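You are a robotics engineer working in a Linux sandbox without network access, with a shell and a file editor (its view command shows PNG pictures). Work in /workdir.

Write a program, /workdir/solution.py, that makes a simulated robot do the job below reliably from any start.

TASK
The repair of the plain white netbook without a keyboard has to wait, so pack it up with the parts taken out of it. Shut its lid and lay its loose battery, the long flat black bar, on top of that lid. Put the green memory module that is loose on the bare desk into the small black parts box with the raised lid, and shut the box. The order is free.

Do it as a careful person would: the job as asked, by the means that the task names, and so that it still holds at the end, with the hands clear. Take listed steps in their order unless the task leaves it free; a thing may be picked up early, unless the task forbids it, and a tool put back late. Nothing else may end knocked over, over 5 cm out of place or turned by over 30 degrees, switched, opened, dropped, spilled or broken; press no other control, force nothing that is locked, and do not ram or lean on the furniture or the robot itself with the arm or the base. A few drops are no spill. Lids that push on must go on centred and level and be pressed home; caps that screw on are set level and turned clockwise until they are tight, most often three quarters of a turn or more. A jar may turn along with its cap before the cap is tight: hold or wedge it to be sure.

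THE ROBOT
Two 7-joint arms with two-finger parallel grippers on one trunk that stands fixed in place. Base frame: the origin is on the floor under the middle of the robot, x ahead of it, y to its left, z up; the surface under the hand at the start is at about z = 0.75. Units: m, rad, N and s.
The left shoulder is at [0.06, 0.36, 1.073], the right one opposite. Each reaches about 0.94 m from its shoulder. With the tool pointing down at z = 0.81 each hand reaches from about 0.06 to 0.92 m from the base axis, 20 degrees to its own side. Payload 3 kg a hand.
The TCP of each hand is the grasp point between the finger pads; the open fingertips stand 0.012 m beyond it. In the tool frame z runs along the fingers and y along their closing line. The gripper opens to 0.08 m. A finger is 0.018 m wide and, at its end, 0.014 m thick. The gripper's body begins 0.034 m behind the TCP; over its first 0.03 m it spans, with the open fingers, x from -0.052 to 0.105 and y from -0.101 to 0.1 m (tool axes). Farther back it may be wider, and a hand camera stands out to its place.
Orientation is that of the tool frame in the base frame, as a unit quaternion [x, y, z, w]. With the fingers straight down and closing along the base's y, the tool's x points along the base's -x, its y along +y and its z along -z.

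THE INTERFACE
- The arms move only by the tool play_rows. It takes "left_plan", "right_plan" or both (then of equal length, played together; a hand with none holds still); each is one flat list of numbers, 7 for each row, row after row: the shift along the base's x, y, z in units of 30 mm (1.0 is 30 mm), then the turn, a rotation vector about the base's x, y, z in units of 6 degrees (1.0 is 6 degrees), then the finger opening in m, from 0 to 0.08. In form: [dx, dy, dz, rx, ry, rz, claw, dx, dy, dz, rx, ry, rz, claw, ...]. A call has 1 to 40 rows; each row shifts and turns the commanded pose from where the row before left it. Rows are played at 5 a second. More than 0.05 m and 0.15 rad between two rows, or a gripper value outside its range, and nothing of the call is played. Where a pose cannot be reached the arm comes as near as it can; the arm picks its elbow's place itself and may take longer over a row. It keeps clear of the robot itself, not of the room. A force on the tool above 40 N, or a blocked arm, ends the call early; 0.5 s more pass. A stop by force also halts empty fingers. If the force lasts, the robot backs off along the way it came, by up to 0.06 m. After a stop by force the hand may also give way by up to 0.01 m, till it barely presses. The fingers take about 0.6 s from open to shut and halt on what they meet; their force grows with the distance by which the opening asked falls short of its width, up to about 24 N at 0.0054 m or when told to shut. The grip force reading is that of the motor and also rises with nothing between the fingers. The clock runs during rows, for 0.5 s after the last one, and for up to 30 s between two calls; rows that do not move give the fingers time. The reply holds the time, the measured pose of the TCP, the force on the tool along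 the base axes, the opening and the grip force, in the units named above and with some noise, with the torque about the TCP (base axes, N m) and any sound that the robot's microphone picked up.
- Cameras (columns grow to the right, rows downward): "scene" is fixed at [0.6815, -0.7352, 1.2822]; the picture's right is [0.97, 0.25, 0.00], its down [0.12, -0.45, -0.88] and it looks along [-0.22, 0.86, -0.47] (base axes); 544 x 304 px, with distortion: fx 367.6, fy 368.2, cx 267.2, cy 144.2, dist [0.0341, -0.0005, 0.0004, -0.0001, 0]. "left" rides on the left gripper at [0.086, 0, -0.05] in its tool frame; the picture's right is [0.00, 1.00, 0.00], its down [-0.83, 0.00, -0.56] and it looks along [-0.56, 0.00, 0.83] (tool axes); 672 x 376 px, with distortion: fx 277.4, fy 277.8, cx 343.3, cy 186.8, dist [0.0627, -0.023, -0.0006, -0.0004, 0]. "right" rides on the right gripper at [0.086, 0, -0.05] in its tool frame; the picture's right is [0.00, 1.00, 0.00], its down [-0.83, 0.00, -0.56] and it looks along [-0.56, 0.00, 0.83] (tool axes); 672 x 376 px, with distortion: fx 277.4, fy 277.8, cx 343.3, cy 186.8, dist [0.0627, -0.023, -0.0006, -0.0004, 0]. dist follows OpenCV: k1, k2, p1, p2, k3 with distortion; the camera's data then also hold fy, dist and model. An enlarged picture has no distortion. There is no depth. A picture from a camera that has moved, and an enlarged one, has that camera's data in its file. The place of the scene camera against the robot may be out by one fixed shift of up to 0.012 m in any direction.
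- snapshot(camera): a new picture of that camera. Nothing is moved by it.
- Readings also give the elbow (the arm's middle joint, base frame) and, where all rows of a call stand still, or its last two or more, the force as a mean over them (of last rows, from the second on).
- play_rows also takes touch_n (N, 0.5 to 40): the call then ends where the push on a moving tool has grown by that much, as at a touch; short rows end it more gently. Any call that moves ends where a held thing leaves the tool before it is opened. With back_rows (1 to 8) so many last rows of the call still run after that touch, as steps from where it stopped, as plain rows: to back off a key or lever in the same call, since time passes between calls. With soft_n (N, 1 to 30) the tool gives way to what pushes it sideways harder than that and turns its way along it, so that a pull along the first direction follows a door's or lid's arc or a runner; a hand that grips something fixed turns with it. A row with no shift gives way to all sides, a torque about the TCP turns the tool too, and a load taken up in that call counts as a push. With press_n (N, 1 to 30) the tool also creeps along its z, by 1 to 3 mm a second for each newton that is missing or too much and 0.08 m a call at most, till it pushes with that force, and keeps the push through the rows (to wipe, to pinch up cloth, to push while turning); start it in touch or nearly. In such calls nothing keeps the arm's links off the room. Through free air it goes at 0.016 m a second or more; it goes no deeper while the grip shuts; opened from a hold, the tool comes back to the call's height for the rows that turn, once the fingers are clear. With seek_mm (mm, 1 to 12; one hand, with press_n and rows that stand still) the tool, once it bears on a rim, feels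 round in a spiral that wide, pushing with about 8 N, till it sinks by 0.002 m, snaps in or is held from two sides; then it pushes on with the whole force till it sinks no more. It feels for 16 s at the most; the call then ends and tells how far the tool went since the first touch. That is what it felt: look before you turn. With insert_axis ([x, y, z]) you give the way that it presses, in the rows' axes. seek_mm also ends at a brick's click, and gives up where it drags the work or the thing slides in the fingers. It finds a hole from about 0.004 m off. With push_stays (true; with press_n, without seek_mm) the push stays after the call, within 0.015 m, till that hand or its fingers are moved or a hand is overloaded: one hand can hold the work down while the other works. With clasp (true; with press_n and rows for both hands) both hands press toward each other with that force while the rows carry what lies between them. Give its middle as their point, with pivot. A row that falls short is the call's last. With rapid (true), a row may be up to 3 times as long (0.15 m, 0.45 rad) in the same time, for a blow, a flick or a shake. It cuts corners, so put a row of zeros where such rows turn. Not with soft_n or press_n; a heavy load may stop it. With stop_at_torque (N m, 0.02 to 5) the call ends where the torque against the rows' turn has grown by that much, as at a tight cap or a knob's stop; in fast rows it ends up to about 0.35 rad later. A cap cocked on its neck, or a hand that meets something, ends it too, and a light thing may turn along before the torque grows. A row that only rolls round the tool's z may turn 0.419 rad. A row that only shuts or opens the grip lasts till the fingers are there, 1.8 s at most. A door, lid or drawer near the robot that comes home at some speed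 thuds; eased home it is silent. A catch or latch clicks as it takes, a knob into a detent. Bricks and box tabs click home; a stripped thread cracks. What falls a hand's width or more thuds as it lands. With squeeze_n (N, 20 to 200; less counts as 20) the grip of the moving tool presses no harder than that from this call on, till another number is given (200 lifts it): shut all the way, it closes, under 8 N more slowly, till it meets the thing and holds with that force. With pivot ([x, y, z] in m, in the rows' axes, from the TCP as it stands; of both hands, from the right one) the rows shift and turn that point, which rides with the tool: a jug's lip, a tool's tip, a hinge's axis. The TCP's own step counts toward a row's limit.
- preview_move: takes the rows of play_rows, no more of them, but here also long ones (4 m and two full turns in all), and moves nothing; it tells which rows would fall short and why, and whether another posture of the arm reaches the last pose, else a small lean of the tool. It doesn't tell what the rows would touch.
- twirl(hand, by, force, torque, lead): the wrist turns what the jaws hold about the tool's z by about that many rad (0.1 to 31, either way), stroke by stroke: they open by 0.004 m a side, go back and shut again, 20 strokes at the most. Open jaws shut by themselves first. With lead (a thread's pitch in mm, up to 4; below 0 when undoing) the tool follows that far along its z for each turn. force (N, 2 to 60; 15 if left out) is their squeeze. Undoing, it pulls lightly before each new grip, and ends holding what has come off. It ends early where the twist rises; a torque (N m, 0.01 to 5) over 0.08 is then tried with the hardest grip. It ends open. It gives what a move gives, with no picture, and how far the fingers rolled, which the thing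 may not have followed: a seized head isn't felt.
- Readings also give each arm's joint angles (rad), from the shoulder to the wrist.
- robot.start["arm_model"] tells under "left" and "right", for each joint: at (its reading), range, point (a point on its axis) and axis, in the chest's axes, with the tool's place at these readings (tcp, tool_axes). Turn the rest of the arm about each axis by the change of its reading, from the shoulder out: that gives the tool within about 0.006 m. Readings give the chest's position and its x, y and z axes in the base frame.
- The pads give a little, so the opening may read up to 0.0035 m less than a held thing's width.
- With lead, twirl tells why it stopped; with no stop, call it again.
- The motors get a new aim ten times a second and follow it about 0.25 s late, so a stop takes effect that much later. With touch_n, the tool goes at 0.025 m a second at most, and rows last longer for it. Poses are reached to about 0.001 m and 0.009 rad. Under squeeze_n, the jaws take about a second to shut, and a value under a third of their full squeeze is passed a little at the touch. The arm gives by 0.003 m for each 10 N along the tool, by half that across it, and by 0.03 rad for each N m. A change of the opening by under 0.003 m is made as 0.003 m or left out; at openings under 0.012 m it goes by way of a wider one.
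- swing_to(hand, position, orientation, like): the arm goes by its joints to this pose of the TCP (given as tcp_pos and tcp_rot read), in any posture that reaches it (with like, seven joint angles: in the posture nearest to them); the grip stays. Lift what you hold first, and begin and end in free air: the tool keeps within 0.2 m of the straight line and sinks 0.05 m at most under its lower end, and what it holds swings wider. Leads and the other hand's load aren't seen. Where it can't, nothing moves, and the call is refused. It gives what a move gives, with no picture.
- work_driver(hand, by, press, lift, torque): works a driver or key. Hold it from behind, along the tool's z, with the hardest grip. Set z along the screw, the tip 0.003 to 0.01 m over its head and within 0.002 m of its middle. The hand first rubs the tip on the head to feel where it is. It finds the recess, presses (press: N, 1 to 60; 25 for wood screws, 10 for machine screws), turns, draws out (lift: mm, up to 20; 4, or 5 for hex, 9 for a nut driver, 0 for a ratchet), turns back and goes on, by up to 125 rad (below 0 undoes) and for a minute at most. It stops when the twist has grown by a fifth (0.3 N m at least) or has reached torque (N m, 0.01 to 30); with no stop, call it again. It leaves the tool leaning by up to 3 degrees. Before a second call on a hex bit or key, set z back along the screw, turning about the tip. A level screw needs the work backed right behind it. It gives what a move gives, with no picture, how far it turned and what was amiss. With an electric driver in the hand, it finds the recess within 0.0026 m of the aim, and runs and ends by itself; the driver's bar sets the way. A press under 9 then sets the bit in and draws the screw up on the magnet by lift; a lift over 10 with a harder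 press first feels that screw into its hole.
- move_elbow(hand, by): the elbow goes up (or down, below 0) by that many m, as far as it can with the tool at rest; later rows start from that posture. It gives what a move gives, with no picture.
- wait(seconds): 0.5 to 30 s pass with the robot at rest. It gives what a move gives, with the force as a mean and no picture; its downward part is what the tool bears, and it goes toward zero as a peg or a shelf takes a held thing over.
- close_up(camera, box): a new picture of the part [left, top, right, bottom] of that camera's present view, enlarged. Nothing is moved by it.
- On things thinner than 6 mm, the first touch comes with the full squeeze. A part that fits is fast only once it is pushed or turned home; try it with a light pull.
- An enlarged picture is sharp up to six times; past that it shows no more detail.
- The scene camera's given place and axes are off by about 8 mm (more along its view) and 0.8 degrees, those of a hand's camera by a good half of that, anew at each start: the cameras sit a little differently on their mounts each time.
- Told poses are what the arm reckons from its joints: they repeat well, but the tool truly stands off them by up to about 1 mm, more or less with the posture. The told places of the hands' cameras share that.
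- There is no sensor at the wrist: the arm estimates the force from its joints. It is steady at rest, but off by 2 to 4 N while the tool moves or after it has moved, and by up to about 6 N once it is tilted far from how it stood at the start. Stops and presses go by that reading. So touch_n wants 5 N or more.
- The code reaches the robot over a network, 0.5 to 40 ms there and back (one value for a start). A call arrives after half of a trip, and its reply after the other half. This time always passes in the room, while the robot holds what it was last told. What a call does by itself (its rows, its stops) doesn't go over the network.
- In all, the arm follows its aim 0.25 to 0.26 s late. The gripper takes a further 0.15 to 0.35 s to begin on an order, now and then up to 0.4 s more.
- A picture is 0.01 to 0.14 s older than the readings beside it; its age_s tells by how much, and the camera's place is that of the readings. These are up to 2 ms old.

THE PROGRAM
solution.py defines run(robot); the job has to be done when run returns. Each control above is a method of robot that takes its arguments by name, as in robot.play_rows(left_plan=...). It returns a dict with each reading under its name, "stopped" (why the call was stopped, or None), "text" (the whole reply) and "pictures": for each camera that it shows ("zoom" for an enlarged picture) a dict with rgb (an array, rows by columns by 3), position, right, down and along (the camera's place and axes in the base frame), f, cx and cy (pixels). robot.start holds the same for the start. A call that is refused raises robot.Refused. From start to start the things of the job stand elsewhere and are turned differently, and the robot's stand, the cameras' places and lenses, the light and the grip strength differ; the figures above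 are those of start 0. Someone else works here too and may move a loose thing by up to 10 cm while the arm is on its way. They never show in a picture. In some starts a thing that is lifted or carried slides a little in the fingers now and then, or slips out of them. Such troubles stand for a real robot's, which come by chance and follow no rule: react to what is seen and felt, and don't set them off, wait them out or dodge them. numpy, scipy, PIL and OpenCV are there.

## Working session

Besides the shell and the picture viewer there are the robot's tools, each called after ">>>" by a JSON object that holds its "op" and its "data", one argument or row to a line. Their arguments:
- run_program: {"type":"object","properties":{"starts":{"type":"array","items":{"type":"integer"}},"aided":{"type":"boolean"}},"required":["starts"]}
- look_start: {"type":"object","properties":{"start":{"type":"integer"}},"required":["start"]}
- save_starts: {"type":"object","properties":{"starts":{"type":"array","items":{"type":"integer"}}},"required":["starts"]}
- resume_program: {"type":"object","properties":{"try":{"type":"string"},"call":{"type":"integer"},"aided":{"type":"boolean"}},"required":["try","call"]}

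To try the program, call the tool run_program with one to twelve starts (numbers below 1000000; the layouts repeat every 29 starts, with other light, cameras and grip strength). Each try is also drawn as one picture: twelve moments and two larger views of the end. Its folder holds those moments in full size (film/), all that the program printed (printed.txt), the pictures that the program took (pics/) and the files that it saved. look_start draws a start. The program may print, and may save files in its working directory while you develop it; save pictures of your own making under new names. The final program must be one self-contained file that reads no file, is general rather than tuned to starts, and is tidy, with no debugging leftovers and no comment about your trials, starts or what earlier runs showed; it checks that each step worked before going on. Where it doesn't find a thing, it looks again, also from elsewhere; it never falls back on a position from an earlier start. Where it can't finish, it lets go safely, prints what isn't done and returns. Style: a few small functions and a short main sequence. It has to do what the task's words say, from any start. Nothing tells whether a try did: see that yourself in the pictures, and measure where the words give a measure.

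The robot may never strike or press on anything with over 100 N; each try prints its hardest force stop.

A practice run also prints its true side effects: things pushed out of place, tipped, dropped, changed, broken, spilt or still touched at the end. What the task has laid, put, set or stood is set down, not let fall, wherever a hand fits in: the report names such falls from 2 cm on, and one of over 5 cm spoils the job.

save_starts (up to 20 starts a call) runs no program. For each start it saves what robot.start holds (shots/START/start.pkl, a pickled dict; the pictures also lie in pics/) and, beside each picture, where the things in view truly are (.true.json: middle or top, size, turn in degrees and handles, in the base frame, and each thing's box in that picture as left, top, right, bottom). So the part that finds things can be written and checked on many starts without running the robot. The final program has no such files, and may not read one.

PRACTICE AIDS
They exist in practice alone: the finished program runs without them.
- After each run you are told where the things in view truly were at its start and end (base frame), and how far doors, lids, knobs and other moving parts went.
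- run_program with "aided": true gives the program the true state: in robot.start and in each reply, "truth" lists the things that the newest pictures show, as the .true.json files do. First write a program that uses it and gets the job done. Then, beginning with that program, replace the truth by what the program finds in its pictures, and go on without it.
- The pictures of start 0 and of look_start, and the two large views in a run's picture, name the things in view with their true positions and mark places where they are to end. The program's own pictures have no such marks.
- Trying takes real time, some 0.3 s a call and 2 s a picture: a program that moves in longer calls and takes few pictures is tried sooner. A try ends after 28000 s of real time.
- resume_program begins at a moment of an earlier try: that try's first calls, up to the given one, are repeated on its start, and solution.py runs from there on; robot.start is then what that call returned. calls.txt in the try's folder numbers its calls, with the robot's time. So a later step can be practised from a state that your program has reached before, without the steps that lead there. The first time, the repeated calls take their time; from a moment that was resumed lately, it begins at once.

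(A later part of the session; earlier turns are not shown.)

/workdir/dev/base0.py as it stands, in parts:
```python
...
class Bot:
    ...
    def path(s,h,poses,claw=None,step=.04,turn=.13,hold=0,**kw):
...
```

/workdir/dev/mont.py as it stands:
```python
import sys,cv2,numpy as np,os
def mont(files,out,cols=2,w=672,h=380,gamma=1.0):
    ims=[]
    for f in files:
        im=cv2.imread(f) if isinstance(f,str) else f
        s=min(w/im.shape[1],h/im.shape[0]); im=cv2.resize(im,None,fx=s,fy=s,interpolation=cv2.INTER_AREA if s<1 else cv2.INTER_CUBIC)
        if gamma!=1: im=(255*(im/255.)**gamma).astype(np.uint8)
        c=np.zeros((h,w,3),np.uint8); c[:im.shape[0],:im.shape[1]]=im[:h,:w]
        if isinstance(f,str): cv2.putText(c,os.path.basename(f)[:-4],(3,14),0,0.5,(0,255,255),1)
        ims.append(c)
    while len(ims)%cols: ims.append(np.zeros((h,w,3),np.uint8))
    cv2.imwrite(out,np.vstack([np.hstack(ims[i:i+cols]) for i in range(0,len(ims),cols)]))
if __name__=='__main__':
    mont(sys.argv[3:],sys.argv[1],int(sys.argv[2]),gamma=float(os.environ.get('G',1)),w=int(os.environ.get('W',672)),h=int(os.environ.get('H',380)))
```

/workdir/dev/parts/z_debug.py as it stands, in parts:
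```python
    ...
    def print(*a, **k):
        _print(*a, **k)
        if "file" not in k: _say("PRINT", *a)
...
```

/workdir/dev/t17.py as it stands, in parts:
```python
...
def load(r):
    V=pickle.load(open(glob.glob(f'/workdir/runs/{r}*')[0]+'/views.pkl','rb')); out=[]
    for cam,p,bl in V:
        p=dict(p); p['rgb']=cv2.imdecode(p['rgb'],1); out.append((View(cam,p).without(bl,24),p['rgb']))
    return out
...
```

>>> {"op": "run_program", "data": {
  "starts": [690,691,692,693,694,695,696,697,699,700,701,702]
}}

```text
start 690: the program ran to its end; ended at 667 s after 214 calls; force stops 1, the hardest at 40 N; side effects: none; picture: runs/046_start690/film.png
truly, at the start (base frame, m): plain netbook lid middle [0.448, 0.272, 0.843], turned to 134.3 degrees (shut 0.0, open 115.0); netbook battery middle [0.55, -0.225, 0.759], turned 0.0 degrees; plain netbook middle [0.32, 0.202, 0.761], turned -61.0 degrees; memory module middle [0.34, -0.15, 0.752], turned -90.0 degrees; parts box middle [0.731, -0.017, 0.765], turned 101.0 degrees; parts box lid middle [0.666, -0.03, 0.835], turned to 100.0 degrees (shut 0.0, open 105.0); volume dial middle [0.678, 0.322, 0.869], turned to 60.0 degrees (shut 0.0, open 240.0); disc lid middle [0.689, 0.232, 0.865], turned to -0.0 degrees (shut 0.0, open 80.0); mode switch middle [0.705, 0.329, 0.866], slid to 0.0 (shut 0.0, open 0.018); tuning dial middle [0.678, 0.142, 0.869], turned to 60.0 degrees (shut 0.0, open 240.0); power supply switch middle [0.721, -0.397, 0.837], turned to -12.0 degrees (shut -12.0, open 12.0); play button middle [0.706, 0.144, 0.863], slid to -0.0 (shut 0.0, open 0.002); cd radio middle [0.682, 0.232, 0.806], turned -90.0 degrees; carrying handle middle [0.754, 0.232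, 0.85], turned to -0.0 degrees (shut 0.0, open 90.0); cross bit middle [0.58, -0.265, 0.758], turned -90.0 degrees; bench power supply middle [0.755, -0.362, 0.792], turned -91.0 degrees
truly, at the end (base frame, m): plain netbook lid middle [0.318, 0.2, 0.783], turned to -0.0 degrees (shut 0.0, open 115.0); netbook battery middle [0.316, 0.201, 0.797], turned 98.0 degrees; plain netbook middle [0.319, 0.2, 0.761], turned -62.0 degrees; memory module middle [0.731, -0.019, 0.759], turned 11.0 degrees; parts box middle [0.732, -0.022, 0.765], turned 101.0 degrees; parts box lid middle [0.733, -0.022, 0.783], turned to -0.0 degrees (shut 0.0, open 105.0); toothbrush middle [0.392, -0.533, 0.756], turned 21.0 degrees; dusting brush middle [0.368, -0.481, 0.756], turned 23.0 degrees; long flat screwdriver middle [0.434, -0.566, 0.763], turned 30.0 degrees; charging plug middle [0.586, -0.46, 0.756], turned 8.0 degrees; screw tin middle [0.393, -0.286, 0.764], turned -90.0 degrees; volume dial middle [0.678, 0.322, 0.869], turned to 60.0 degrees (shut 0.0, open 240.0); precision screwdriver middle [0.58, -0.334, 0.761], turned -90.0 degrees; spare netbook keyboard middle [0.335, -0.78, 0.752], turned -86.0 degrees; mode switch middle [0.705, 0.329, 0.866], slid to 0.0 (shut 0.0, open 0.018); power supply switch middle [0.721, -0.397, 0.837], turned to -12.0 degrees (shut -12.0, open 12.0)
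truly, parts that move: plain netbook lid turns from 0 (shut) to 115 (open) degrees: 134.3 at the start, -0 to 134.3 on the way, -0 at the end; parts box lid turns from 0 (shut) to 105 (open) degrees: 100 at the start, -0 to 100.1 on the way, -0 at the end; volume dial turns from 0 (shut) to 240 (open) degrees: 60 at the start, 60 to 60 on the way, 60 at the end; disc lid turns from 0 (shut) to 80 (open) degrees: -0 at the start, -0 to -0 on the way, -0 at the end; mode switch slides from 0 (shut) to 18 (open) mm: 0 at the start, 0 to 0 on the way, 0 at the end; tuning dial turns from 0 (shut) to 240 (open) degrees: 60 at the start, 60 to 60 on the way, 60 at the end; power supply switch turns from -12 (shut) to 12 (open) degrees: -12 at the start, -12 to -12 on the way, -12 at the end; play button slides from 0 (shut) to 2 (open) mm: -0 at the start, -0 to -0 on the way, -0 at the end
Setback: the right hand lost what it held
Setback: the memory module is not in its place yet

start 691: the program ran to its end; ended at 907 s after 289 calls; force stops 0; side effects: none; picture: runs/046_start691/film.png
truly, at the start (base frame, m): plain netbook lid middle [0.448, 0.272, 0.843], turned to 134.3 degrees (shut 0.0, open 115.0); netbook battery middle [0.55, -0.225, 0.759], turned 0.0 degrees; plain netbook middle [0.32, 0.202, 0.761], turned -61.0 degrees; memory module middle [0.34, -0.15, 0.752], turned -90.0 degrees; parts box middle [0.805, -0.005, 0.766], turned 4.0 degrees; parts box lid middle [0.799, 0.063, 0.836], turned to 101.9 degrees (shut 0.0, open 105.0); cross bit middle [0.58, -0.265, 0.758], turned -90.0 degrees; wire loop middle [0.688, -0.158, 0.752], turned -90.0 degrees; volume dial middle [0.678, 0.322, 0.869], turned to 60.0 degrees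 (shut 0.0, open 240.0); stickered netbook lid middle [0.498, -0.032, 0.782], turned to -0.0 degrees (shut 0.0, open 115.0); power supply switch middle [0.721, -0.397, 0.837], turned to -12.0 degrees (shut -12.0, open 12.0); stickered netbook top cover middle [0.493, -0.033, 0.765], turned -80.0 degrees; disc lid middle [0.689, 0.232, 0.865], turned to -0.0 degrees (shut 0.0, open 80.0); precision screwdriver middle [0.58, -0.334, 0.761], turned -90.0 degrees; mode switch middle [0.705, 0.329, 0.866], slid to 0.0 (shut 0.0, open 0.018); stickered netbook middle [0.505, -0.031, 0.762], turned -80.0 degrees
truly, at the end (base frame, m): plain netbook lid middle [0.318, 0.199, 0.783], turned to -0.0 degrees (shut 0.0, open 115.0); netbook battery middle [0.316, 0.2, 0.797], turned -42.0 degrees; plain netbook middle [0.319, 0.199, 0.761], turned -62.0 degrees; memory module middle [0.807, -0.004, 0.76], turned -86.0 degrees; parts box middle [0.8, -0.005, 0.766], turned 4.0 degrees; parts box lid middle [0.799, -0.006, 0.784], turned to -0.0 degrees (shut 0.0, open 105.0); toothbrush middle [0.392, -0.533, 0.756], turned 21.0 degrees; dusting brush middle [0.368, -0.481, 0.756], turned 23.0 degrees; long flat screwdriver middle [0.434, -0.566, 0.763], turned 30.0 degrees; rubber pad middle [0.405, -0.314, 0.753], turned -5.0 degrees; charging plug middle [0.586, -0.46, 0.756], turned 8.0 degrees; screw tin middle [0.393, -0.286, 0.764], turned -90.0 degrees; precision screwdriver middle [0.58, -0.336, 0.761], turned -90.0 degrees; voltage dial middle [0.723, -0.472, 0.842], turned to 0.0 degrees (shut 0.0, open 240.0); spare netbook keyboard middle [0.335, -0.78, 0.752], turned -86.0 degrees; mode switch middle [0.705, 0.33, 0.866], slid to 0.0 (shut 0.0, open 0.018)
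truly, parts that move: plain netbook lid turns from 0 (shut) to 115 (open) degrees: 134.3 at the start, -0 to 134.3 on the way, -0 at the end; parts box lid turns from 0 (shut) to 105 (open) degrees: 101.9 at the start, -0 to 102 on the way, -0 at the end; volume dial turns from 0 (shut) to 240 (open) degrees: 60 at the start, 60 to 60 on the way, 60 at the end; stickered netbook lid turns from 0 (shut) to 115 (open) degrees: -0 at the start, -0 to -0 on the way, -0 at the end; power supply switch turns from -12 (shut) to 12 (open) degrees: -12 at the start, -12 to -12 on the way, -12 at the end; disc lid turns from 0 (shut) to 80 (open) degrees: -0 at the start, -0 to -0 on the way, -0 at the end; mode switch slides from 0 (shut) to 18 (open) mm: 0 at the start, 0 to 0 on the way, 0 at the end; tuning dial turns from 0 (shut) to 240 (open) degrees: 60 at the start, 60 to 60 on the way, 60 at the end
Setback: the memory module is not in the fingers
Setback: the memory module is not in its place yet
Setback: the right hand lost what it held
Setback: the memory module is not in its place yet

start 692: the program ran to its end; ended at 433 s after 135 calls; force stops 1, the hardest at 40 N; side effects: none; picture: runs/046_start692/film.png
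truly, at the start (base frame, m): plain netbook lid middle [0.448, 0.272, 0.843], turned to 134.3 degrees (shut 0.0, open 115.0); netbook battery middle [0.55, -0.225, 0.759], turned 0.0 degrees; plain netbook middle [0.32, 0.202, 0.761], turned -61.0 degrees; memory module middle [0.34, -0.15, 0.752], turned -90.0 degrees; parts box middle [0.748, -0.056, 0.765], turned -175.0 degrees; parts box lid middle [0.754, -0.122, 0.835], turned to 100.0 degrees (shut 0.0, open 105.0); volume dial middle [0.678, 0.322, 0.869], turned to 60.0 degrees (shut 0.0, open 240.0); disc lid middle [0.689, 0.232, 0.865], turned to -0.0 degrees (shut 0.0, open 80.0); mode switch middle [0.705, 0.329, 0.866], slid to 0.0 (shut 0.0, open 0.018); tuning dial middle [0.678, 0.142, 0.869], turned to 60.0 degrees (shut 0.0, open 240.0); play button middle [0.706, 0.144, 0.863], slid to -0.0 (shut 0.0, open 0.002); carrying handle middle [0.754, 0.232, 0.85], turned to -0.0 degrees (shut 0.0, open 90.0); cd radio middle [0.682, 0.232, 0.806], turned -90.0 degrees; stickered netbook lid middle [0.498, -0.032, 0.782], turned to -0.0 degrees (shut 0.0, open 115.0); cross bit middle [0.58, -0.265, 0.758], turned -90.0 degrees; stickered netbook top cover middle [0.493, -0.033, 0.765], turned -80.0 degrees
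truly, at the end (base frame, m): plain netbook lid middle [0.318, 0.201, 0.783], turned to -0.0 degrees (shut 0.0, open 115.0); netbook battery middle [0.318, 0.199, 0.797], turned -41.0 degrees; plain netbook middle [0.318, 0.201, 0.761], turned -62.0 degrees; memory module middle [0.747, -0.057, 0.759], turned -84.0 degrees; parts box middle [0.746, -0.055, 0.765], turned -175.0 degrees; parts box lid middle [0.746, -0.055, 0.783], turned to -0.0 degrees (shut 0.0, open 105.0); toothbrush middle [0.392, -0.533, 0.756], turned 21.0 degrees; dusting brush middle [0.368, -0.481, 0.756], turned 23.0 degrees; long flat screwdriver middle [0.434, -0.566, 0.763], turned 30.0 degrees; charging plug middle [0.586, -0.46, 0.756], turned 8.0 degrees; screw tin middle [0.393, -0.285, 0.764], turned -90.0 degrees; volume dial middle [0.678, 0.322, 0.869], turned to 60.0 degrees (shut 0.0, open 240.0); precision screwdriver middle [0.58, -0.334, 0.761], turned -90.0 degrees; voltage dial middle [0.723, -0.471, 0.842], turned to 0.0 degrees (shut 0.0, open 240.0); spare netbook keyboard middle [0.335, -0.78, 0.752], turned -86.0 degrees; power supply switch middle [0.721, -0.396, 0.837], turned to -12.0 degrees (shut -12.0, open 12.0)
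truly, parts that move: plain netbook lid turns from 0 (shut) to 115 (open) degrees: 134.3 at the start, -0 to 134.3 on the way, -0 at the end; parts box lid turns from 0 (shut) to 105 (open) degrees: 100 at the start, -0 to 100.1 on the way, -0 at the end; volume dial turns from 0 (shut) to 240 (open) degrees: 60 at the start, 60 to 60 on the way, 60 at the end; disc lid turns from 0 (shut) to 80 (open) degrees: -0 at the start, -0 to -0 on the way, -0 at the end; mode switch slides from 0 (shut) to 18 (open) mm: 0 at the start, 0 to 0 on the way, 0 at the end; tuning dial turns from 0 (shut) to 240 (open) degrees: 60 at the start, 60 to 60 on the way, 60 at the end; play button slides from 0 (shut) to 2 (open) mm: -0 at the start, -0 to -0 on the way, -0 at the end; carrying handle turns from 0 (shut) to 90 (open) degrees: -0 at the start, -0 to -0 on the way, -0 at the end

start 693: the program ran to its end; ended at 506 s after 160 calls; force stops 0; side effects: none; picture: runs/046_start693/film.png
truly, at the start (base frame, m): plain netbook lid middle [0.448, 0.272, 0.843], turned to 134.3 degrees (shut 0.0, open 115.0); netbook battery middle [0.55, -0.225, 0.759], turned 0.0 degrees; plain netbook middle [0.32, 0.202, 0.761], turned -61.0 degrees; memory module middle [0.34, -0.15, 0.752], turned -90.0 degrees; parts box middle [0.837, -0.055, 0.767], turned -132.0 degrees; parts box lid middle [0.887, -0.102, 0.838], turned to 104.0 degrees (shut 0.0, open 105.0); power supply switch middle [0.721, -0.396, 0.837], turned to -12.0 degrees (shut -12.0, open 12.0); voltage dial middle [0.723, -0.471, 0.842], turned to 0.0 degrees (shut 0.0, open 240.0); cross bit middle [0.58, -0.265, 0.758], turned -90.0 degrees; bench power supply middle [0.755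, -0.362, 0.792], turned -91.0 degrees; precision screwdriver middle [0.58, -0.334, 0.761], turned -90.0 degrees; volume dial middle [0.678, 0.322, 0.869], turned to 60.0 degrees (shut 0.0, open 240.0); disc lid middle [0.689, 0.232, 0.865], turned to -0.0 degrees (shut 0.0, open 80.0); mode switch middle [0.705, 0.329, 0.866], slid to 0.0 (shut 0.0, open 0.018); tuning dial middle [0.678, 0.142, 0.869], turned to 60.0 degrees (shut 0.0, open 240.0); wire loop middle [0.688, -0.158, 0.752], turned -90.0 degrees
truly, at the end (base frame, m): plain netbook lid middle [0.318, 0.2, 0.783], turned to -0.0 degrees (shut 0.0, open 115.0); netbook battery middle [0.316, 0.202, 0.797], turned -42.0 degrees; plain netbook middle [0.318, 0.2, 0.761], turned -62.0 degrees; memory module middle [0.842, -0.049, 0.761], turned 141.0 degrees; parts box middle [0.834, -0.054, 0.767], turned -133.0 degrees; parts box lid middle [0.833, -0.054, 0.785], turned to -0.0 degrees (shut 0.0, open 105.0); toothbrush middle [0.392, -0.533, 0.756], turned 21.0 degrees; dusting brush middle [0.368, -0.481, 0.756], turned 23.0 degrees; long flat screwdriver middle [0.434, -0.566, 0.763], turned 30.0 degrees; charging plug middle [0.586, -0.46, 0.756], turned 8.0 degrees; screw tin middle [0.393, -0.285, 0.764], turned -90.0 degrees; volume dial middle [0.678, 0.322, 0.869], turned to 60.0 degrees (shut 0.0, open 240.0); precision screwdriver middle [0.58, -0.335, 0.761], turned -90.0 degrees; spare netbook keyboard middle [0.335, -0.78, 0.752], turned -86.0 degrees; power supply switch middle [0.721, -0.396, 0.837], turned to -12.0 degrees (shut -12.0, open 12.0)
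truly, parts that move: plain netbook lid turns from 0 (shut) to 115 (open) degrees: 134.3 at the start, -0 to 134.3 on the way, -0 at the end; parts box lid turns from 0 (shut) to 105 (open) degrees: 104 at the start, -0 to 104.7 on the way, -0 at the end; power supply switch turns from -12 (shut) to 12 (open) degrees: -12 at the start, -12 to -12 on the way, -12 at the end; voltage dial turns from 0 (shut) to 240 (open) degrees: 0 at the start, 0 to 0 on the way, 0 at the end; volume dial turns from 0 (shut) to 240 (open) degrees: 60 at the start, 60 to 60 on the way, 60 at the end; disc lid turns from 0 (shut) to 80 (open) degrees: -0 at the start, -0 to -0 on the way, -0 at the end; mode switch slides from 0 (shut) to 18 (open) mm: 0 at the start, 0 to 0 on the way, 0 at the end; tuning dial turns from 0 (shut) to 240 (open) degrees: 60 at the start, 60 to 60 on the way, 60 at the end
Setback: the left hand lost what it held

start 694: the program ran to its end; ended at 429 s after 135 calls; force stops 0; side effects: none; picture: runs/046_start694/film.png
truly, at the start (base frame, m): plain netbook lid middle [0.448, 0.272, 0.843], turned to 134.3 degrees (shut 0.0, open 115.0); netbook battery middle [0.55, -0.225, 0.759], turned 0.0 degrees; plain netbook middle [0.32, 0.202, 0.761], turned -61.0 degrees; memory module middle [0.34, -0.15, 0.752], turned -90.0 degrees; parts box middle [0.81, -0.062, 0.767], turned 157.0 degrees; parts box lid middle [0.783, -0.123, 0.836], turned to 99.9 degrees (shut 0.0, open 105.0); volume dial middle [0.678, 0.322, 0.869], turned to 60.0 degrees (shut 0.0, open 240.0); disc lid middle [0.689, 0.232, 0.865], turned to -0.0 degrees (shut 0.0, open 80.0); mode switch middle [0.705, 0.329, 0.866], slid to 0.0 (shut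 0.0, open 0.018); cross bit middle [0.58, -0.265, 0.758], turned -90.0 degrees; tuning dial middle [0.678, 0.142, 0.869], turned to 60.0 degrees (shut 0.0, open 240.0); stickered netbook lid middle [0.498, -0.032, 0.782], turned to -0.0 degrees (shut 0.0, open 115.0); screw tin middle [0.393, -0.286, 0.764], turned -90.0 degrees; stickered netbook top cover middle [0.493, -0.033, 0.765], turned -80.0 degrees; precision screwdriver middle [0.58, -0.334, 0.761], turned -90.0 degrees; play button middle [0.706, 0.144, 0.863], slid to -0.0 (shut 0.0, open 0.002)
truly, at the end (base frame, m): plain netbook lid middle [0.318, 0.201, 0.783], turned to -0.0 degrees (shut 0.0, open 115.0); netbook battery middle [0.315, 0.201, 0.797], turned -41.0 degrees; plain netbook middle [0.318, 0.201, 0.761], turned -61.0 degrees; memory module middle [0.817, -0.064, 0.761], turned 85.0 degrees; parts box middle [0.804, -0.059, 0.767], turned 155.0 degrees; parts box lid middle [0.804, -0.059, 0.784], turned to -0.0 degrees (shut 0.0, open 105.0); toothbrush middle [0.392, -0.533, 0.756], turned 21.0 degrees; dusting brush middle [0.368, -0.481, 0.756], turned 23.0 degrees; long flat screwdriver middle [0.434, -0.566, 0.763], turned 30.0 degrees; charging plug middle [0.586, -0.46, 0.756], turned 8.0 degrees; screw tin middle [0.393, -0.286, 0.764], turned -90.0 degrees; volume dial middle [0.678, 0.322, 0.869], turned to 60.0 degrees (shut 0.0, open 240.0); precision screwdriver middle [0.58, -0.334, 0.761], turned -90.0 degrees; voltage dial middle [0.723, -0.472, 0.842], turned to 0.0 degrees (shut 0.0, open 240.0); spare netbook keyboard middle [0.335, -0.78, 0.752], turned -86.0 degrees; power supply switch middle [0.721, -0.397, 0.837], turned to -12.0 degrees (shut -12.0, open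 12.0)
truly, parts that move: plain netbook lid turns from 0 (shut) to 115 (open) degrees: 134.3 at the start, -0 to 134.3 on the way, -0 at the end; parts box lid turns from 0 (shut) to 105 (open) degrees: 99.9 at the start, -0 to 99.9 on the way, -0 at the end; volume dial turns from 0 (shut) to 240 (open) degrees: 60 at the start, 60 to 60 on the way, 60 at the end; disc lid turns from 0 (shut) to 80 (open) degrees: -0 at the start, -0 to -0 on the way, -0 at the end; mode switch slides from 0 (shut) to 18 (open) mm: 0 at the start, 0 to 0 on the way, 0 at the end; tuning dial turns from 0 (shut) to 240 (open) degrees: 60 at the start, 60 to 60 on the way, 60 at the end; stickered netbook lid turns from 0 (shut) to 115 (open) degrees: -0 at the start, -0 to -0 on the way, -0 at the end; play button slides from 0 (shut) to 2 (open) mm: -0 at the start, -0 to -0 on the way, -0 at the end

start 695: the program ran to its end; ended at 439 s after 135 calls; force stops 0; side effects: none; picture: runs/046_start695/film.png
truly, at the start (base frame, m): plain netbook lid middle [0.448, 0.272, 0.843], turned to 134.3 degrees (shut 0.0, open 115.0); netbook battery middle [0.55, -0.225, 0.759], turned 0.0 degrees; plain netbook middle [0.32, 0.202, 0.761], turned -61.0 degrees; memory module middle [0.34, -0.15, 0.752], turned -90.0 degrees; parts box middle [0.769, -0.024, 0.765], turned 42.0 degrees; parts box lid middle [0.725, 0.025, 0.835], turned to 100.0 degrees (shut 0.0, open 105.0); volume dial middle [0.678, 0.322, 0.869], turned to 60.0 degrees (shut 0.0, open 240.0); disc lid middle [0.689, 0.232, 0.865], turned to -0.0 degrees (shut 0.0, open 80.0); tuning dial middle [0.678, 0.142, 0.869], turned to 60.0 degrees (shut 0.0, open 240.0); mode switch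 middle [0.705, 0.329, 0.866], slid to 0.0 (shut 0.0, open 0.018); play button middle [0.706, 0.144, 0.863], slid to -0.0 (shut 0.0, open 0.002); carrying handle middle [0.754, 0.232, 0.85], turned to -0.0 degrees (shut 0.0, open 90.0); wire loop middle [0.688, -0.158, 0.752], turned -90.0 degrees; power supply switch middle [0.721, -0.397, 0.837], turned to -12.0 degrees (shut -12.0, open 12.0); cd radio middle [0.682, 0.232, 0.806], turned -90.0 degrees; cross bit middle [0.58, -0.265, 0.758], turned -90.0 degrees
truly, at the end (base frame, m): plain netbook lid middle [0.318, 0.2, 0.783], turned to -0.0 degrees (shut 0.0, open 115.0); netbook battery middle [0.317, 0.201, 0.797], turned -42.0 degrees; plain netbook middle [0.319, 0.2, 0.761], turned -62.0 degrees; memory module middle [0.773, -0.021, 0.759], turned -48.0 degrees; parts box middle [0.77, -0.024, 0.765], turned 42.0 degrees; parts box lid middle [0.77, -0.024, 0.783], turned to -0.0 degrees (shut 0.0, open 105.0); toothbrush middle [0.392, -0.533, 0.756], turned 21.0 degrees; dusting brush middle [0.368, -0.481, 0.756], turned 23.0 degrees; long flat screwdriver middle [0.434, -0.566, 0.763], turned 30.0 degrees; charging plug middle [0.586, -0.46, 0.756], turned 8.0 degrees; screw tin middle [0.393, -0.286, 0.764], turned -90.0 degrees; volume dial middle [0.678, 0.322, 0.869], turned to 60.0 degrees (shut 0.0, open 240.0); precision screwdriver middle [0.58, -0.334, 0.761], turned -90.0 degrees; spare netbook keyboard middle [0.335, -0.78, 0.752], turned -86.0 degrees; power supply switch middle [0.721, -0.397, 0.837], turned to -12.0 degrees (shut -12.0, open 12.0)
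truly, parts that move: plain netbook lid turns from 0 (shut) to 115 (open) degrees: 134.3 at the start, -0 to 134.3 on the way, -0 at the end; parts box lid turns from 0 (shut) to 105 (open) degrees: 100 at the start, -0 to 100 on the way, -0 at the end; volume dial turns from 0 (shut) to 240 (open) degrees: 60 at the start, 60 to 60 on the way, 60 at the end; disc lid turns from 0 (shut) to 80 (open) degrees: -0 at the start, -0 to -0 on the way, -0 at the end; tuning dial turns from 0 (shut) to 240 (open) degrees: 60 at the start, 60 to 60 on the way, 60 at the end; mode switch slides from 0 (shut) to 18 (open) mm: 0 at the start, 0 to 0 on the way, 0 at the end; play button slides from 0 (shut) to 2 (open) mm: -0 at the start, -0 to -0 on the way, -0 at the end; carrying handle turns from 0 (shut) to 90 (open) degrees: -0 at the start, -0 to -0 on the way, -0 at the end

start 696: the program ran to its end; ended at 435 s after 135 calls; force stops 1, the hardest at 40 N; side effects: none; picture: runs/046_start696/film.png
truly, at the start (base frame, m): plain netbook lid middle [0.448, 0.272, 0.843], turned to 134.3 degrees (shut 0.0, open 115.0); netbook battery middle [0.55, -0.225, 0.759], turned 0.0 degrees; plain netbook middle [0.32, 0.202, 0.761], turned -61.0 degrees; memory module middle [0.34, -0.15, 0.752], turned -90.0 degrees; parts box middle [0.734, -0.015, 0.765], turned 65.0 degrees; parts box lid middle [0.674, 0.013, 0.835], turned to 100.0 degrees (shut 0.0, open 105.0); volume dial middle [0.678, 0.322, 0.869], turned to 60.0 degrees (shut 0.0, open 240.0); mode switch middle [0.705, 0.329, 0.866], slid to 0.0 (shut 0.0, open 0.018); disc lid middle [0.689, 0.232, 0.865], turned to -0.0 degrees (shut 0.0, open 80.0); tuning dial middle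 [0.678, 0.142, 0.869], turned to 60.0 degrees (shut 0.0, open 240.0); carrying handle middle [0.754, 0.232, 0.85], turned to -0.0 degrees (shut 0.0, open 90.0); play button middle [0.706, 0.144, 0.863], slid to -0.0 (shut 0.0, open 0.002); cd radio middle [0.682, 0.232, 0.806], turned -90.0 degrees; stickered netbook lid middle [0.498, -0.032, 0.782], turned to -0.0 degrees (shut 0.0, open 115.0); stickered netbook top cover middle [0.493, -0.033, 0.765], turned -80.0 degrees; plain netbook power button middle [0.428, 0.14, 0.776], slid to -0.0 (shut 0.0, open 0.001)
truly, at the end (base frame, m): plain netbook lid middle [0.318, 0.2, 0.783], turned to -0.0 degrees (shut 0.0, open 115.0); netbook battery middle [0.314, 0.2, 0.797], turned -41.0 degrees; plain netbook middle [0.318, 0.2, 0.761], turned -61.0 degrees; memory module middle [0.736, -0.013, 0.759], turned -25.0 degrees; parts box middle [0.736, -0.014, 0.765], turned 65.0 degrees; parts box lid middle [0.736, -0.014, 0.783], turned to -0.0 degrees (shut 0.0, open 105.0); toothbrush middle [0.392, -0.533, 0.756], turned 21.0 degrees; dusting brush middle [0.368, -0.481, 0.756], turned 23.0 degrees; long flat screwdriver middle [0.434, -0.566, 0.763], turned 30.0 degrees; charging plug middle [0.586, -0.46, 0.756], turned 8.0 degrees; screw tin middle [0.393, -0.285, 0.764], turned -90.0 degrees; volume dial middle [0.678, 0.322, 0.869], turned to 60.0 degrees (shut 0.0, open 240.0); precision screwdriver middle [0.58, -0.334, 0.761], turned -90.0 degrees; spare netbook keyboard middle [0.335, -0.78, 0.752], turned -86.0 degrees; mode switch middle [0.705, 0.329, 0.866], slid to 0.0 (shut 0.0, open 0.018); power supply switch middle [0.721, -0.396, 0.837], turned to -12.0 degrees (shut -12.0, open 12.0)
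truly, parts that move: plain netbook lid turns from 0 (shut) to 115 (open) degrees: 134.3 at the start, -0 to 134.3 on the way, -0 at the end; parts box lid turns from 0 (shut) to 105 (open) degrees: 100 at the start, -0 to 100 on the way, -0 at the end; volume dial turns from 0 (shut) to 240 (open) degrees: 60 at the start, 60 to 60 on the way, 60 at the end; mode switch slides from 0 (shut) to 18 (open) mm: 0 at the start, 0 to 0 on the way, 0 at the end; disc lid turns from 0 (shut) to 80 (open) degrees: -0 at the start, -0 to -0 on the way, -0 at the end; tuning dial turns from 0 (shut) to 240 (open) degrees: 60 at the start, 60 to 60 on the way, 60 at the end; carrying handle turns from 0 (shut) to 90 (open) degrees: -0 at the start, -0 to -0 on the way, -0 at the end; play button slides from 0 (shut) to 2 (open) mm: -0 at the start, -0 to -0 on the way, -0 at the end

start 697: the program ran to its end; ended at 440 s after 137 calls; force stops 0; side effects: none; picture: runs/046_start697/film.png
truly, at the start (base frame, m): plain netbook lid middle [0.448, 0.322, 0.843], turned to 134.3 degrees (shut 0.0, open 115.0); netbook battery middle [0.55, -0.175, 0.759], turned 0.0 degrees; plain netbook middle [0.32, 0.252, 0.761], turned -61.0 degrees; memory module middle [0.34, -0.1, 0.752], turned -90.0 degrees; parts box middle [0.811, 0.061, 0.768], turned 3.0 degrees; parts box lid middle [0.804, 0.127, 0.838], turned to 100.0 degrees (shut 0.0, open 105.0); disc lid middle [0.689, 0.282, 0.865], turned to -0.0 degrees (shut 0.0, open 80.0); tuning dial middle [0.678, 0.192, 0.869], turned to 60.0 degrees (shut 0.0, open 240.0); volume dial middle [0.678, 0.372, 0.869], turned to 60.0 degrees (shut 0.0, open 240.0); play button middle [0.706, 0.194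, 0.863], slid to -0.0 (shut 0.0, open 0.002); mode switch middle [0.705, 0.379, 0.866], slid to 0.0 (shut 0.0, open 0.018); carrying handle middle [0.754, 0.282, 0.85], turned to -0.0 degrees (shut 0.0, open 90.0); cd radio middle [0.682, 0.282, 0.806], turned -90.0 degrees; stickered netbook lid middle [0.498, 0.018, 0.782], turned to -0.0 degrees (shut 0.0, open 115.0); cross bit middle [0.58, -0.215, 0.758], turned -90.0 degrees; stickered netbook top cover middle [0.493, 0.017, 0.765], turned -80.0 degrees
truly, at the end (base frame, m): plain netbook lid middle [0.317, 0.25, 0.783], turned to -0.0 degrees (shut 0.0, open 115.0); netbook battery middle [0.314, 0.252, 0.797], turned 97.0 degrees; plain netbook middle [0.318, 0.25, 0.761], turned -62.0 degrees; memory module middle [0.816, 0.059, 0.762], turned 77.0 degrees; parts box middle [0.808, 0.061, 0.768], turned 2.0 degrees; parts box lid middle [0.807, 0.06, 0.786], turned to -0.0 degrees (shut 0.0, open 105.0); toothbrush middle [0.392, -0.483, 0.756], turned 21.0 degrees; long flat screwdriver middle [0.434, -0.516, 0.763], turned 30.0 degrees; dusting brush middle [0.368, -0.431, 0.756], turned 23.0 degrees; volume dial middle [0.678, 0.372, 0.869], turned to 60.0 degrees (shut 0.0, open 240.0); spare netbook keyboard middle [0.335, -0.73, 0.752], turned -86.0 degrees; charging plug middle [0.586, -0.41, 0.756], turned 8.0 degrees; carton flap middle [0.581, -0.792, 0.848], turned to -0.0 degrees (shut 0.0, open 120.0); mode switch middle [0.705, 0.379, 0.866], slid to 0.0 (shut 0.0, open 0.018); plain netbook top cover middle [0.313, 0.247, 0.765], turned -62.0 degrees; voltage dial middle [0.723, -0.421, 0.842], turned to 0.0 degrees (shut 0.0, open 240.0)
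truly, parts that move: plain netbook lid turns from 0 (shut) to 115 (open) degrees: 134.3 at the start, -0 to 134.3 on the way, -0 at the end; parts box lid turns from 0 (shut) to 105 (open) degrees: 100 at the start, -0 to 100.1 on the way, -0 at the end; disc lid turns from 0 (shut) to 80 (open) degrees: -0 at the start, -0 to -0 on the way, -0 at the end; tuning dial turns from 0 (shut) to 240 (open) degrees: 60 at the start, 60 to 60 on the way, 60 at the end; volume dial turns from 0 (shut) to 240 (open) degrees: 60 at the start, 60 to 60 on the way, 60 at the end; play button slides from 0 (shut) to 2 (open) mm: -0 at the start, -0 to -0 on the way, -0 at the end; mode switch slides from 0 (shut) to 18 (open) mm: 0 at the start, 0 to 0 on the way, 0 at the end; carrying handle turns from 0 (shut) to 90 (open) degrees: -0 at the start, -0 to -0 on the way, -0 at the end

start 699: the program ran to its end; ended at 433 s after 135 calls; force stops 0; side effects: none; picture: runs/046_start699/film.png
truly, at the start (base frame, m): plain netbook lid middle [0.448, 0.272, 0.843], turned to 134.3 degrees (shut 0.0, open 115.0); netbook battery middle [0.55, -0.225, 0.759], turned 0.0 degrees; plain netbook middle [0.32, 0.202, 0.761], turned -61.0 degrees; memory module middle [0.34, -0.15, 0.752], turned -90.0 degrees; parts box middle [0.749, -0.025, 0.765], turned 51.0 degrees; parts box lid middle [0.697, 0.016, 0.835], turned to 100.0 degrees (shut 0.0, open 105.0); volume dial middle [0.678, 0.322, 0.869], turned to 60.0 degrees (shut 0.0, open 240.0); disc lid middle [0.689, 0.232, 0.865], turned to -0.0 degrees (shut 0.0, open 80.0); tuning dial middle [0.678, 0.142, 0.869], turned to 60.0 degrees (shut 0.0, open 240.0); mode switch middle [0.705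, 0.329, 0.866], slid to 0.0 (shut 0.0, open 0.018); play button middle [0.706, 0.144, 0.863], slid to -0.0 (shut 0.0, open 0.002); plain netbook power button middle [0.428, 0.139, 0.776], slid to -0.0 (shut 0.0, open 0.001); cd radio middle [0.682, 0.232, 0.806], turned -90.0 degrees; carrying handle middle [0.754, 0.232, 0.85], turned to -0.0 degrees (shut 0.0, open 90.0); plain netbook top cover middle [0.315, 0.199, 0.765], turned -61.0 degrees; stickered netbook lid middle [0.498, -0.032, 0.782], turned to -0.0 degrees (shut 0.0, open 115.0)
truly, at the end (base frame, m): plain netbook lid middle [0.318, 0.2, 0.783], turned to -0.0 degrees (shut 0.0, open 115.0); netbook battery middle [0.318, 0.198, 0.797], turned -61.0 degrees; plain netbook middle [0.318, 0.2, 0.761], turned -62.0 degrees; memory module middle [0.75, -0.023, 0.759], turned -38.0 degrees; parts box middle [0.75, -0.024, 0.765], turned 51.0 degrees; parts box lid middle [0.751, -0.024, 0.783], turned to -0.0 degrees (shut 0.0, open 105.0); toothbrush middle [0.392, -0.533, 0.756], turned 21.0 degrees; dusting brush middle [0.368, -0.481, 0.756], turned 23.0 degrees; long flat screwdriver middle [0.434, -0.566, 0.763], turned 30.0 degrees; charging plug middle [0.586, -0.46, 0.756], turned 8.0 degrees; screw tin middle [0.393, -0.286, 0.764], turned -90.0 degrees; volume dial middle [0.678, 0.322, 0.869], turned to 60.0 degrees (shut 0.0, open 240.0); precision screwdriver middle [0.58, -0.335, 0.761], turned -90.0 degrees; voltage dial middle [0.723, -0.472, 0.842], turned to 0.0 degrees (shut 0.0, open 240.0); spare netbook keyboard middle [0.335, -0.78, 0.752], turned -86.0 degrees; mode switch middle [0.705, 0.329, 0.866], slid to 0.0 (shut 0.0, open 0.018)
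truly, parts that move: plain netbook lid turns from 0 (shut) to 115 (open) degrees: 134.3 at the start, -0 to 134.3 on the way, -0 at the end; parts box lid turns from 0 (shut) to 105 (open) degrees: 100 at the start, -0 to 100 on the way, -0 at the end; volume dial turns from 0 (shut) to 240 (open) degrees: 60 at the start, 60 to 60 on the way, 60 at the end; disc lid turns from 0 (shut) to 80 (open) degrees: -0 at the start, -0 to -0 on the way, -0 at the end; tuning dial turns from 0 (shut) to 240 (open) degrees: 60 at the start, 60 to 60 on the way, 60 at the end; mode switch slides from 0 (shut) to 18 (open) mm: 0 at the start, 0 to 0 on the way, 0 at the end; play button slides from 0 (shut) to 2 (open) mm: -0 at the start, -0 to -0 on the way, -0 at the end; plain netbook power button slides from 0 (shut) to 1 (open) mm: -0 at the start, -0 to -0 on the way, -0 at the end

start 700: the program ran to its end; ended at 1593 s after 532 calls; force stops 1, the hardest at 40 N; side effects: none; picture: runs/046_start700/film.png
truly, at the start (base frame, m): plain netbook lid middle [0.448, 0.322, 0.843], turned to 134.3 degrees (shut 0.0, open 115.0); netbook battery middle [0.55, -0.175, 0.759], turned 0.0 degrees; plain netbook middle [0.32, 0.252, 0.761], turned -61.0 degrees; memory module middle [0.34, -0.1, 0.752], turned -90.0 degrees; parts box middle [0.784, 0.034, 0.766], turned 39.0 degrees; parts box lid middle [0.739, 0.091, 0.833], turned to 104.8 degrees (shut 0.0, open 105.0); volume dial middle [0.678, 0.372, 0.869], turned to 60.0 degrees (shut 0.0, open 240.0); disc lid middle [0.689, 0.282, 0.865], turned to -0.0 degrees (shut 0.0, open 80.0); stickered netbook lid middle [0.498, 0.018, 0.782], turned to -0.0 degrees (shut 0.0, open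 115.0); tuning dial middle [0.678, 0.192, 0.869], turned to 60.0 degrees (shut 0.0, open 240.0); stickered netbook top cover middle [0.493, 0.017, 0.765], turned -80.0 degrees; mode switch middle [0.705, 0.379, 0.866], slid to 0.0 (shut 0.0, open 0.018); stickered netbook middle [0.505, 0.019, 0.762], turned -80.0 degrees; play button middle [0.706, 0.194, 0.863], slid to -0.0 (shut 0.0, open 0.002); cross bit middle [0.58, -0.215, 0.758], turned -90.0 degrees; plain netbook power button middle [0.428, 0.189, 0.776], slid to -0.0 (shut 0.0, open 0.001)
truly, at the end (base frame, m): plain netbook lid middle [0.318, 0.25, 0.783], turned to -0.0 degrees (shut 0.0, open 115.0); netbook battery middle [0.318, 0.251, 0.797], turned 98.0 degrees; plain netbook middle [0.319, 0.25, 0.761], turned -62.0 degrees; memory module middle [0.365, -0.032, 0.752], turned -88.0 degrees; parts box middle [0.784, 0.034, 0.766], turned 39.0 degrees; parts box lid middle [0.739, 0.091, 0.833], turned to 104.8 degrees (shut 0.0, open 105.0); toothbrush middle [0.392, -0.483, 0.756], turned 21.0 degrees; touchpad connector strip middle [0.374, 0.484, 0.75], turned -38.0 degrees; long flat screwdriver middle [0.434, -0.516, 0.763], turned 30.0 degrees; dusting brush middle [0.368, -0.431, 0.756], turned 23.0 degrees; volume dial middle [0.678, 0.372, 0.869], turned to 60.0 degrees (shut 0.0, open 240.0); spare netbook keyboard middle [0.335, -0.73, 0.752], turned -86.0 degrees; charging plug middle [0.586, -0.41, 0.756], turned 8.0 degrees; carton flap middle [0.581, -0.793, 0.848], turned to -0.0 degrees (shut 0.0, open 120.0); plain netbook top cover middle [0.314, 0.248, 0.765], turned -62.0 degrees; voltage dial middle [0.723, -0.422, 0.842], turned to 0.0 degrees (shut 0.0, open 240.0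)
truly, parts that move: plain netbook lid turns from 0 (shut) to 115 (open) degrees: 134.3 at the start, -0 to 134.3 on the way, -0 at the end; parts box lid turns from 0 (shut) to 105 (open) degrees: 104.8 at the start, 104.8 to 104.8 on the way, 104.8 at the end; volume dial turns from 0 (shut) to 240 (open) degrees: 60 at the start, 60 to 60 on the way, 60 at the end; disc lid turns from 0 (shut) to 80 (open) degrees: -0 at the start, -0 to -0 on the way, -0 at the end; stickered netbook lid turns from 0 (shut) to 115 (open) degrees: -0 at the start, -0 to 0.4 on the way, -0 at the end; tuning dial turns from 0 (shut) to 240 (open) degrees: 60 at the start, 60 to 60 on the way, 60 at the end; mode switch slides from 0 (shut) to 18 (open) mm: 0 at the start, 0 to 0 on the way, 0 at the end; play button slides from 0 (shut) to 2 (open) mm: -0 at the start, -0 to -0 on the way, -0 at the end
Setback: the memory module is not in the fingers
Setback: the memory module is not in the fingers
Setback: the memory module is not in the fingers
Setback: a finger came down on something near the memory module
Setback: the memory module is not in the fingers
Setback: a finger came down on something near the memory module
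Setback: a finger came down on something near the memory module
Setback: a finger came down on something near the memory module
Setback: the memory module is not in the fingers
Setback: the memory module is not in the fingers
Setback: a finger came down on something near the memory module
Setback: a finger came down on something near the memory module
Not done: put the memory module into the box
Not done: shut the box

start 701: the program ran to its end; ended at 597 s after 183 calls; force stops 0; side effects: memory module was let fall 4 cm into its place; picture: runs/046_start701/film.png
truly, at the start (base frame, m): plain netbook lid middle [0.448, 0.272, 0.843], turned to 134.3 degrees (shut 0.0, open 115.0); netbook battery middle [0.55, -0.225, 0.759], turned 0.0 degrees; plain netbook middle [0.32, 0.202, 0.761], turned -61.0 degrees; memory module middle [0.34, -0.15, 0.752], turned -90.0 degrees; parts box middle [0.738, -0.014, 0.765], turned -67.0 degrees; parts box lid middle [0.799, 0.012, 0.835], turned to 100.0 degrees (shut 0.0, open 105.0); stickered netbook lid middle [0.498, -0.032, 0.782], turned to -0.0 degrees (shut 0.0, open 115.0); stickered netbook top cover middle [0.493, -0.033, 0.765], turned -80.0 degrees; stickered netbook middle [0.505, -0.031, 0.762], turned -80.0 degrees; cross bit middle [0.58, -0.265, 0.758], turned -90.0 degrees; wire loop middle [0.688, -0.158, 0.752], turned -90.0 degrees; disc lid middle [0.689, 0.232, 0.865], turned to -0.0 degrees (shut 0.0, open 80.0); tuning dial middle [0.678, 0.142, 0.869], turned to 60.0 degrees (shut 0.0, open 240.0); volume dial middle [0.678, 0.322, 0.869], turned to 60.0 degrees (shut 0.0, open 240.0); play button middle [0.706, 0.144, 0.863], slid to -0.0 (shut 0.0, open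 0.002); mode switch middle [0.705, 0.329, 0.866], slid to 0.0 (shut 0.0, open 0.018)
truly, at the end (base frame, m): plain netbook lid middle [0.318, 0.2, 0.783], turned to -0.0 degrees (shut 0.0, open 115.0); netbook battery middle [0.317, 0.198, 0.797], turned -40.0 degrees; plain netbook middle [0.319, 0.2, 0.761], turned -62.0 degrees; memory module middle [0.741, -0.019, 0.759], turned -130.0 degrees; parts box middle [0.736, -0.013, 0.765], turned -68.0 degrees; parts box lid middle [0.736, -0.013, 0.783], turned to -0.0 degrees (shut 0.0, open 105.0); toothbrush middle [0.392, -0.533, 0.756], turned 21.0 degrees; dusting brush middle [0.368, -0.481, 0.756], turned 23.0 degrees; long flat screwdriver middle [0.434, -0.566, 0.763], turned 30.0 degrees; charging plug middle [0.586, -0.46, 0.756], turned 8.0 degrees; screw tin middle [0.393, -0.286, 0.764], turned -90.0 degrees; volume dial middle [0.678, 0.322, 0.869], turned to 60.0 degrees (shut 0.0, open 240.0); precision screwdriver middle [0.58, -0.334, 0.761], turned -90.0 degrees; voltage dial middle [0.723, -0.472, 0.842], turned to 0.0 degrees (shut 0.0, open 240.0); spare netbook keyboard middle [0.335, -0.78, 0.752], turned -86.0 degrees; mode switch middle [0.705, 0.329, 0.866], slid to 0.0 (shut 0.0, open 0.018)
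truly, parts that move: plain netbook lid turns from 0 (shut) to 115 (open) degrees: 134.3 at the start, -0 to 134.3 on the way, -0 at the end; parts box lid turns from 0 (shut) to 105 (open) degrees: 100 at the start, -0 to 100.3 on the way, -0 at the end; stickered netbook lid turns from 0 (shut) to 115 (open) degrees: -0 at the start, -0 to -0 on the way, -0 at the end; disc lid turns from 0 (shut) to 80 (open) degrees: -0 at the start, -0 to -0 on the way, -0 at the end; tuning dial turns from 0 (shut) to 240 (open) degrees: 60 at the start, 60 to 60 on the way, 60 at the end; volume dial turns from 0 (shut) to 240 (open) degrees: 60 at the start, 60 to 60 on the way, 60 at the end; play button slides from 0 (shut) to 2 (open) mm: -0 at the start, -0 to -0 on the way, -0 at the end; mode switch slides from 0 (shut) to 18 (open) mm: 0 at the start, 0 to 0 on the way, 0 at the end
Setback: the right hand lost what it held
Setback: the left hand lost what it held
Setback: the right hand lost what it held
The memory module has slipped into its place, where no hand gets at it.

start 702: the program ran to its end; ended at 439 s after 135 calls; force stops 1, the hardest at 40 N; side effects: none; picture: runs/046_start702/film.png
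truly, at the start (base frame, m): plain netbook lid middle [0.448, 0.272, 0.843], turned to 134.3 degrees (shut 0.0, open 115.0); netbook battery middle [0.55, -0.225, 0.759], turned 0.0 degrees; plain netbook middle [0.32, 0.202, 0.761], turned -61.0 degrees; memory module middle [0.34, -0.15, 0.752], turned -90.0 degrees; parts box middle [0.783, -0.054, 0.765], turned 92.0 degrees; parts box lid middle [0.717, -0.056, 0.835], turned to 100.0 degrees (shut 0.0, open 105.0); volume dial middle [0.678, 0.322, 0.869], turned to 60.0 degrees (shut 0.0, open 240.0); mode switch middle [0.705, 0.329, 0.866], slid to 0.0 (shut 0.0, open 0.018); disc lid middle [0.689, 0.232, 0.865], turned to -0.0 degrees (shut 0.0, open 80.0); tuning dial middle [0.678, 0.142, 0.869], turned to 60.0 degrees (shut 0.0, open 240.0); power supply switch middle [0.721, -0.397, 0.837], turned to -12.0 degrees (shut -12.0, open 12.0); play button middle [0.706, 0.144, 0.863], slid to -0.0 (shut 0.0, open 0.002); carrying handle middle [0.754, 0.232, 0.85], turned to -0.0 degrees (shut 0.0, open 90.0); cross bit middle [0.58, -0.265, 0.758], turned -90.0 degrees; cd radio middle [0.682, 0.232, 0.806], turned -90.0 degrees; precision screwdriver middle [0.58, -0.334, 0.761], turned -90.0 degrees
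truly, at the end (base frame, m): plain netbook lid middle [0.318, 0.201, 0.783], turned to -0.0 degrees (shut 0.0, open 115.0); netbook battery middle [0.316, 0.202, 0.797], turned -41.0 degrees; plain netbook middle [0.319, 0.201, 0.761], turned -61.0 degrees; memory module middle [0.784, -0.052, 0.759], turned 1.0 degrees; parts box middle [0.784, -0.055, 0.765], turned 91.0 degrees; parts box lid middle [0.784, -0.055, 0.783], turned to -0.0 degrees (shut 0.0, open 105.0); toothbrush middle [0.392, -0.533, 0.756], turned 21.0 degrees; dusting brush middle [0.368, -0.481, 0.756], turned 23.0 degrees; long flat screwdriver middle [0.434, -0.566, 0.763], turned 30.0 degrees; charging plug middle [0.586, -0.46, 0.756], turned 8.0 degrees; screw tin middle [0.393, -0.286, 0.764], turned -90.0 degrees; volume dial middle [0.678, 0.322, 0.869], turned to 60.0 degrees (shut 0.0, open 240.0); precision screwdriver middle [0.58, -0.334, 0.761], turned -90.0 degrees; voltage dial middle [0.723, -0.472, 0.842], turned to 0.0 degrees (shut 0.0, open 240.0); spare netbook keyboard middle [0.335, -0.78, 0.752], turned -86.0 degrees; power supply switch middle [0.721, -0.397, 0.837], turned to -12.0 degrees (shut -12.0, open 12.0)
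truly, parts that move: plain netbook lid turns from 0 (shut) to 115 (open) degrees: 134.3 at the start, -0 to 134.3 on the way, -0 at the end; parts box lid turns from 0 (shut) to 105 (open) degrees: 100 at the start, -0 to 100.1 on the way, -0 at the end; volume dial turns from 0 (shut) to 240 (open) degrees: 60 at the start, 60 to 60 on the way, 60 at the end; mode switch slides from 0 (shut) to 18 (open) mm: 0 at the start, 0 to 0 on the way, 0 at the end; disc lid turns from 0 (shut) to 80 (open) degrees: -0 at the start, -0 to -0 on the way, -0 at the end; tuning dial turns from 0 (shut) to 240 (open) degrees: 60 at the start, 60 to 60 on the way, 60 at the end; power supply switch turns from -12 (shut) to 12 (open) degrees: -12 at the start, -12 to -12 on the way, -12 at the end; play button slides from 0 (shut) to 2 (open) mm: -0 at the start, -0 to -0 on the way, -0 at the end
```

```bash
cd /workdir/runs/046_start700; awk '{print $1,$2,$4}' calls.txt | sed -n 90,106p | tr '\n' ';'; cd pics; python3 - <<'E'
import glob,json,sys
sys.path.insert(0,'/workdir/dev')
from mont import mont
fs=[f[:-4]+'png' for f in sorted(glob.glob('*.json')) if abs(json.load(open(f))['position'][2]-1.02)<0.005]
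print(fs)
mont(fs[:1]+fs[3::6][:11],'/tmp/a.png',3,448,252,0.8)
E
```

```text
90 284.6 snapshot;91 288.7 play_rows;92 288.7 snapshot;93 306.4 play_rows;94 307.8 swing_to;95 311.8 play_rows;96 317.5 play_rows;97 320.5 play_rows;98 323.4 play_rows;99 324.9 play_rows;100 325.8 play_rows;101 329.9 play_rows;102 332.1 play_rows;103 333.8 play_rows;104 335.9 play_rows;105 340.4 play_rows;106 340.5 snapshot;['111_right.png', '114_right.png', '116_right.png', '148_right.png', '151_right.png', '153_right.png', '186_left.png', '189_left.png', '191_left.png', '195_right.png', '197_right.png', '199_right.png', '232_left.png', '234_left.png', '236_left.png', '240_right.png', '242_right.png', '245_right.png', '273_left.png', '275_left.png', '277_left.png', '281_right.png', '284_right.png', '286_right.png', '318_left.png', '320_left.png', '322_left.png', '326_right.png', '328_right.png', '330_right.png', '358_left.png', '360_left.png', '362_left.png', '366_right.png', '368_right.png', '370_right.png', '398_left.png', '400_left.png', '402_left.png', '406_right.png', '408_right.png', '410_right.png', '438_left.png', '440_left.png', '442_left.png', '446_right.png', '448_right.png', '450_right.png', '482_left.png', '484_left.png', '486_left.png', '490_right.png', '492_right.png', '494_right.png', '525_left.png', '527_left.png', '529_left.png', '534_right.png', '536_right.png', '538_right.png', '565_left.png', '567_left.png', '569_left.png', '573_right.png', '575_right.png', '577_right.png']
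```

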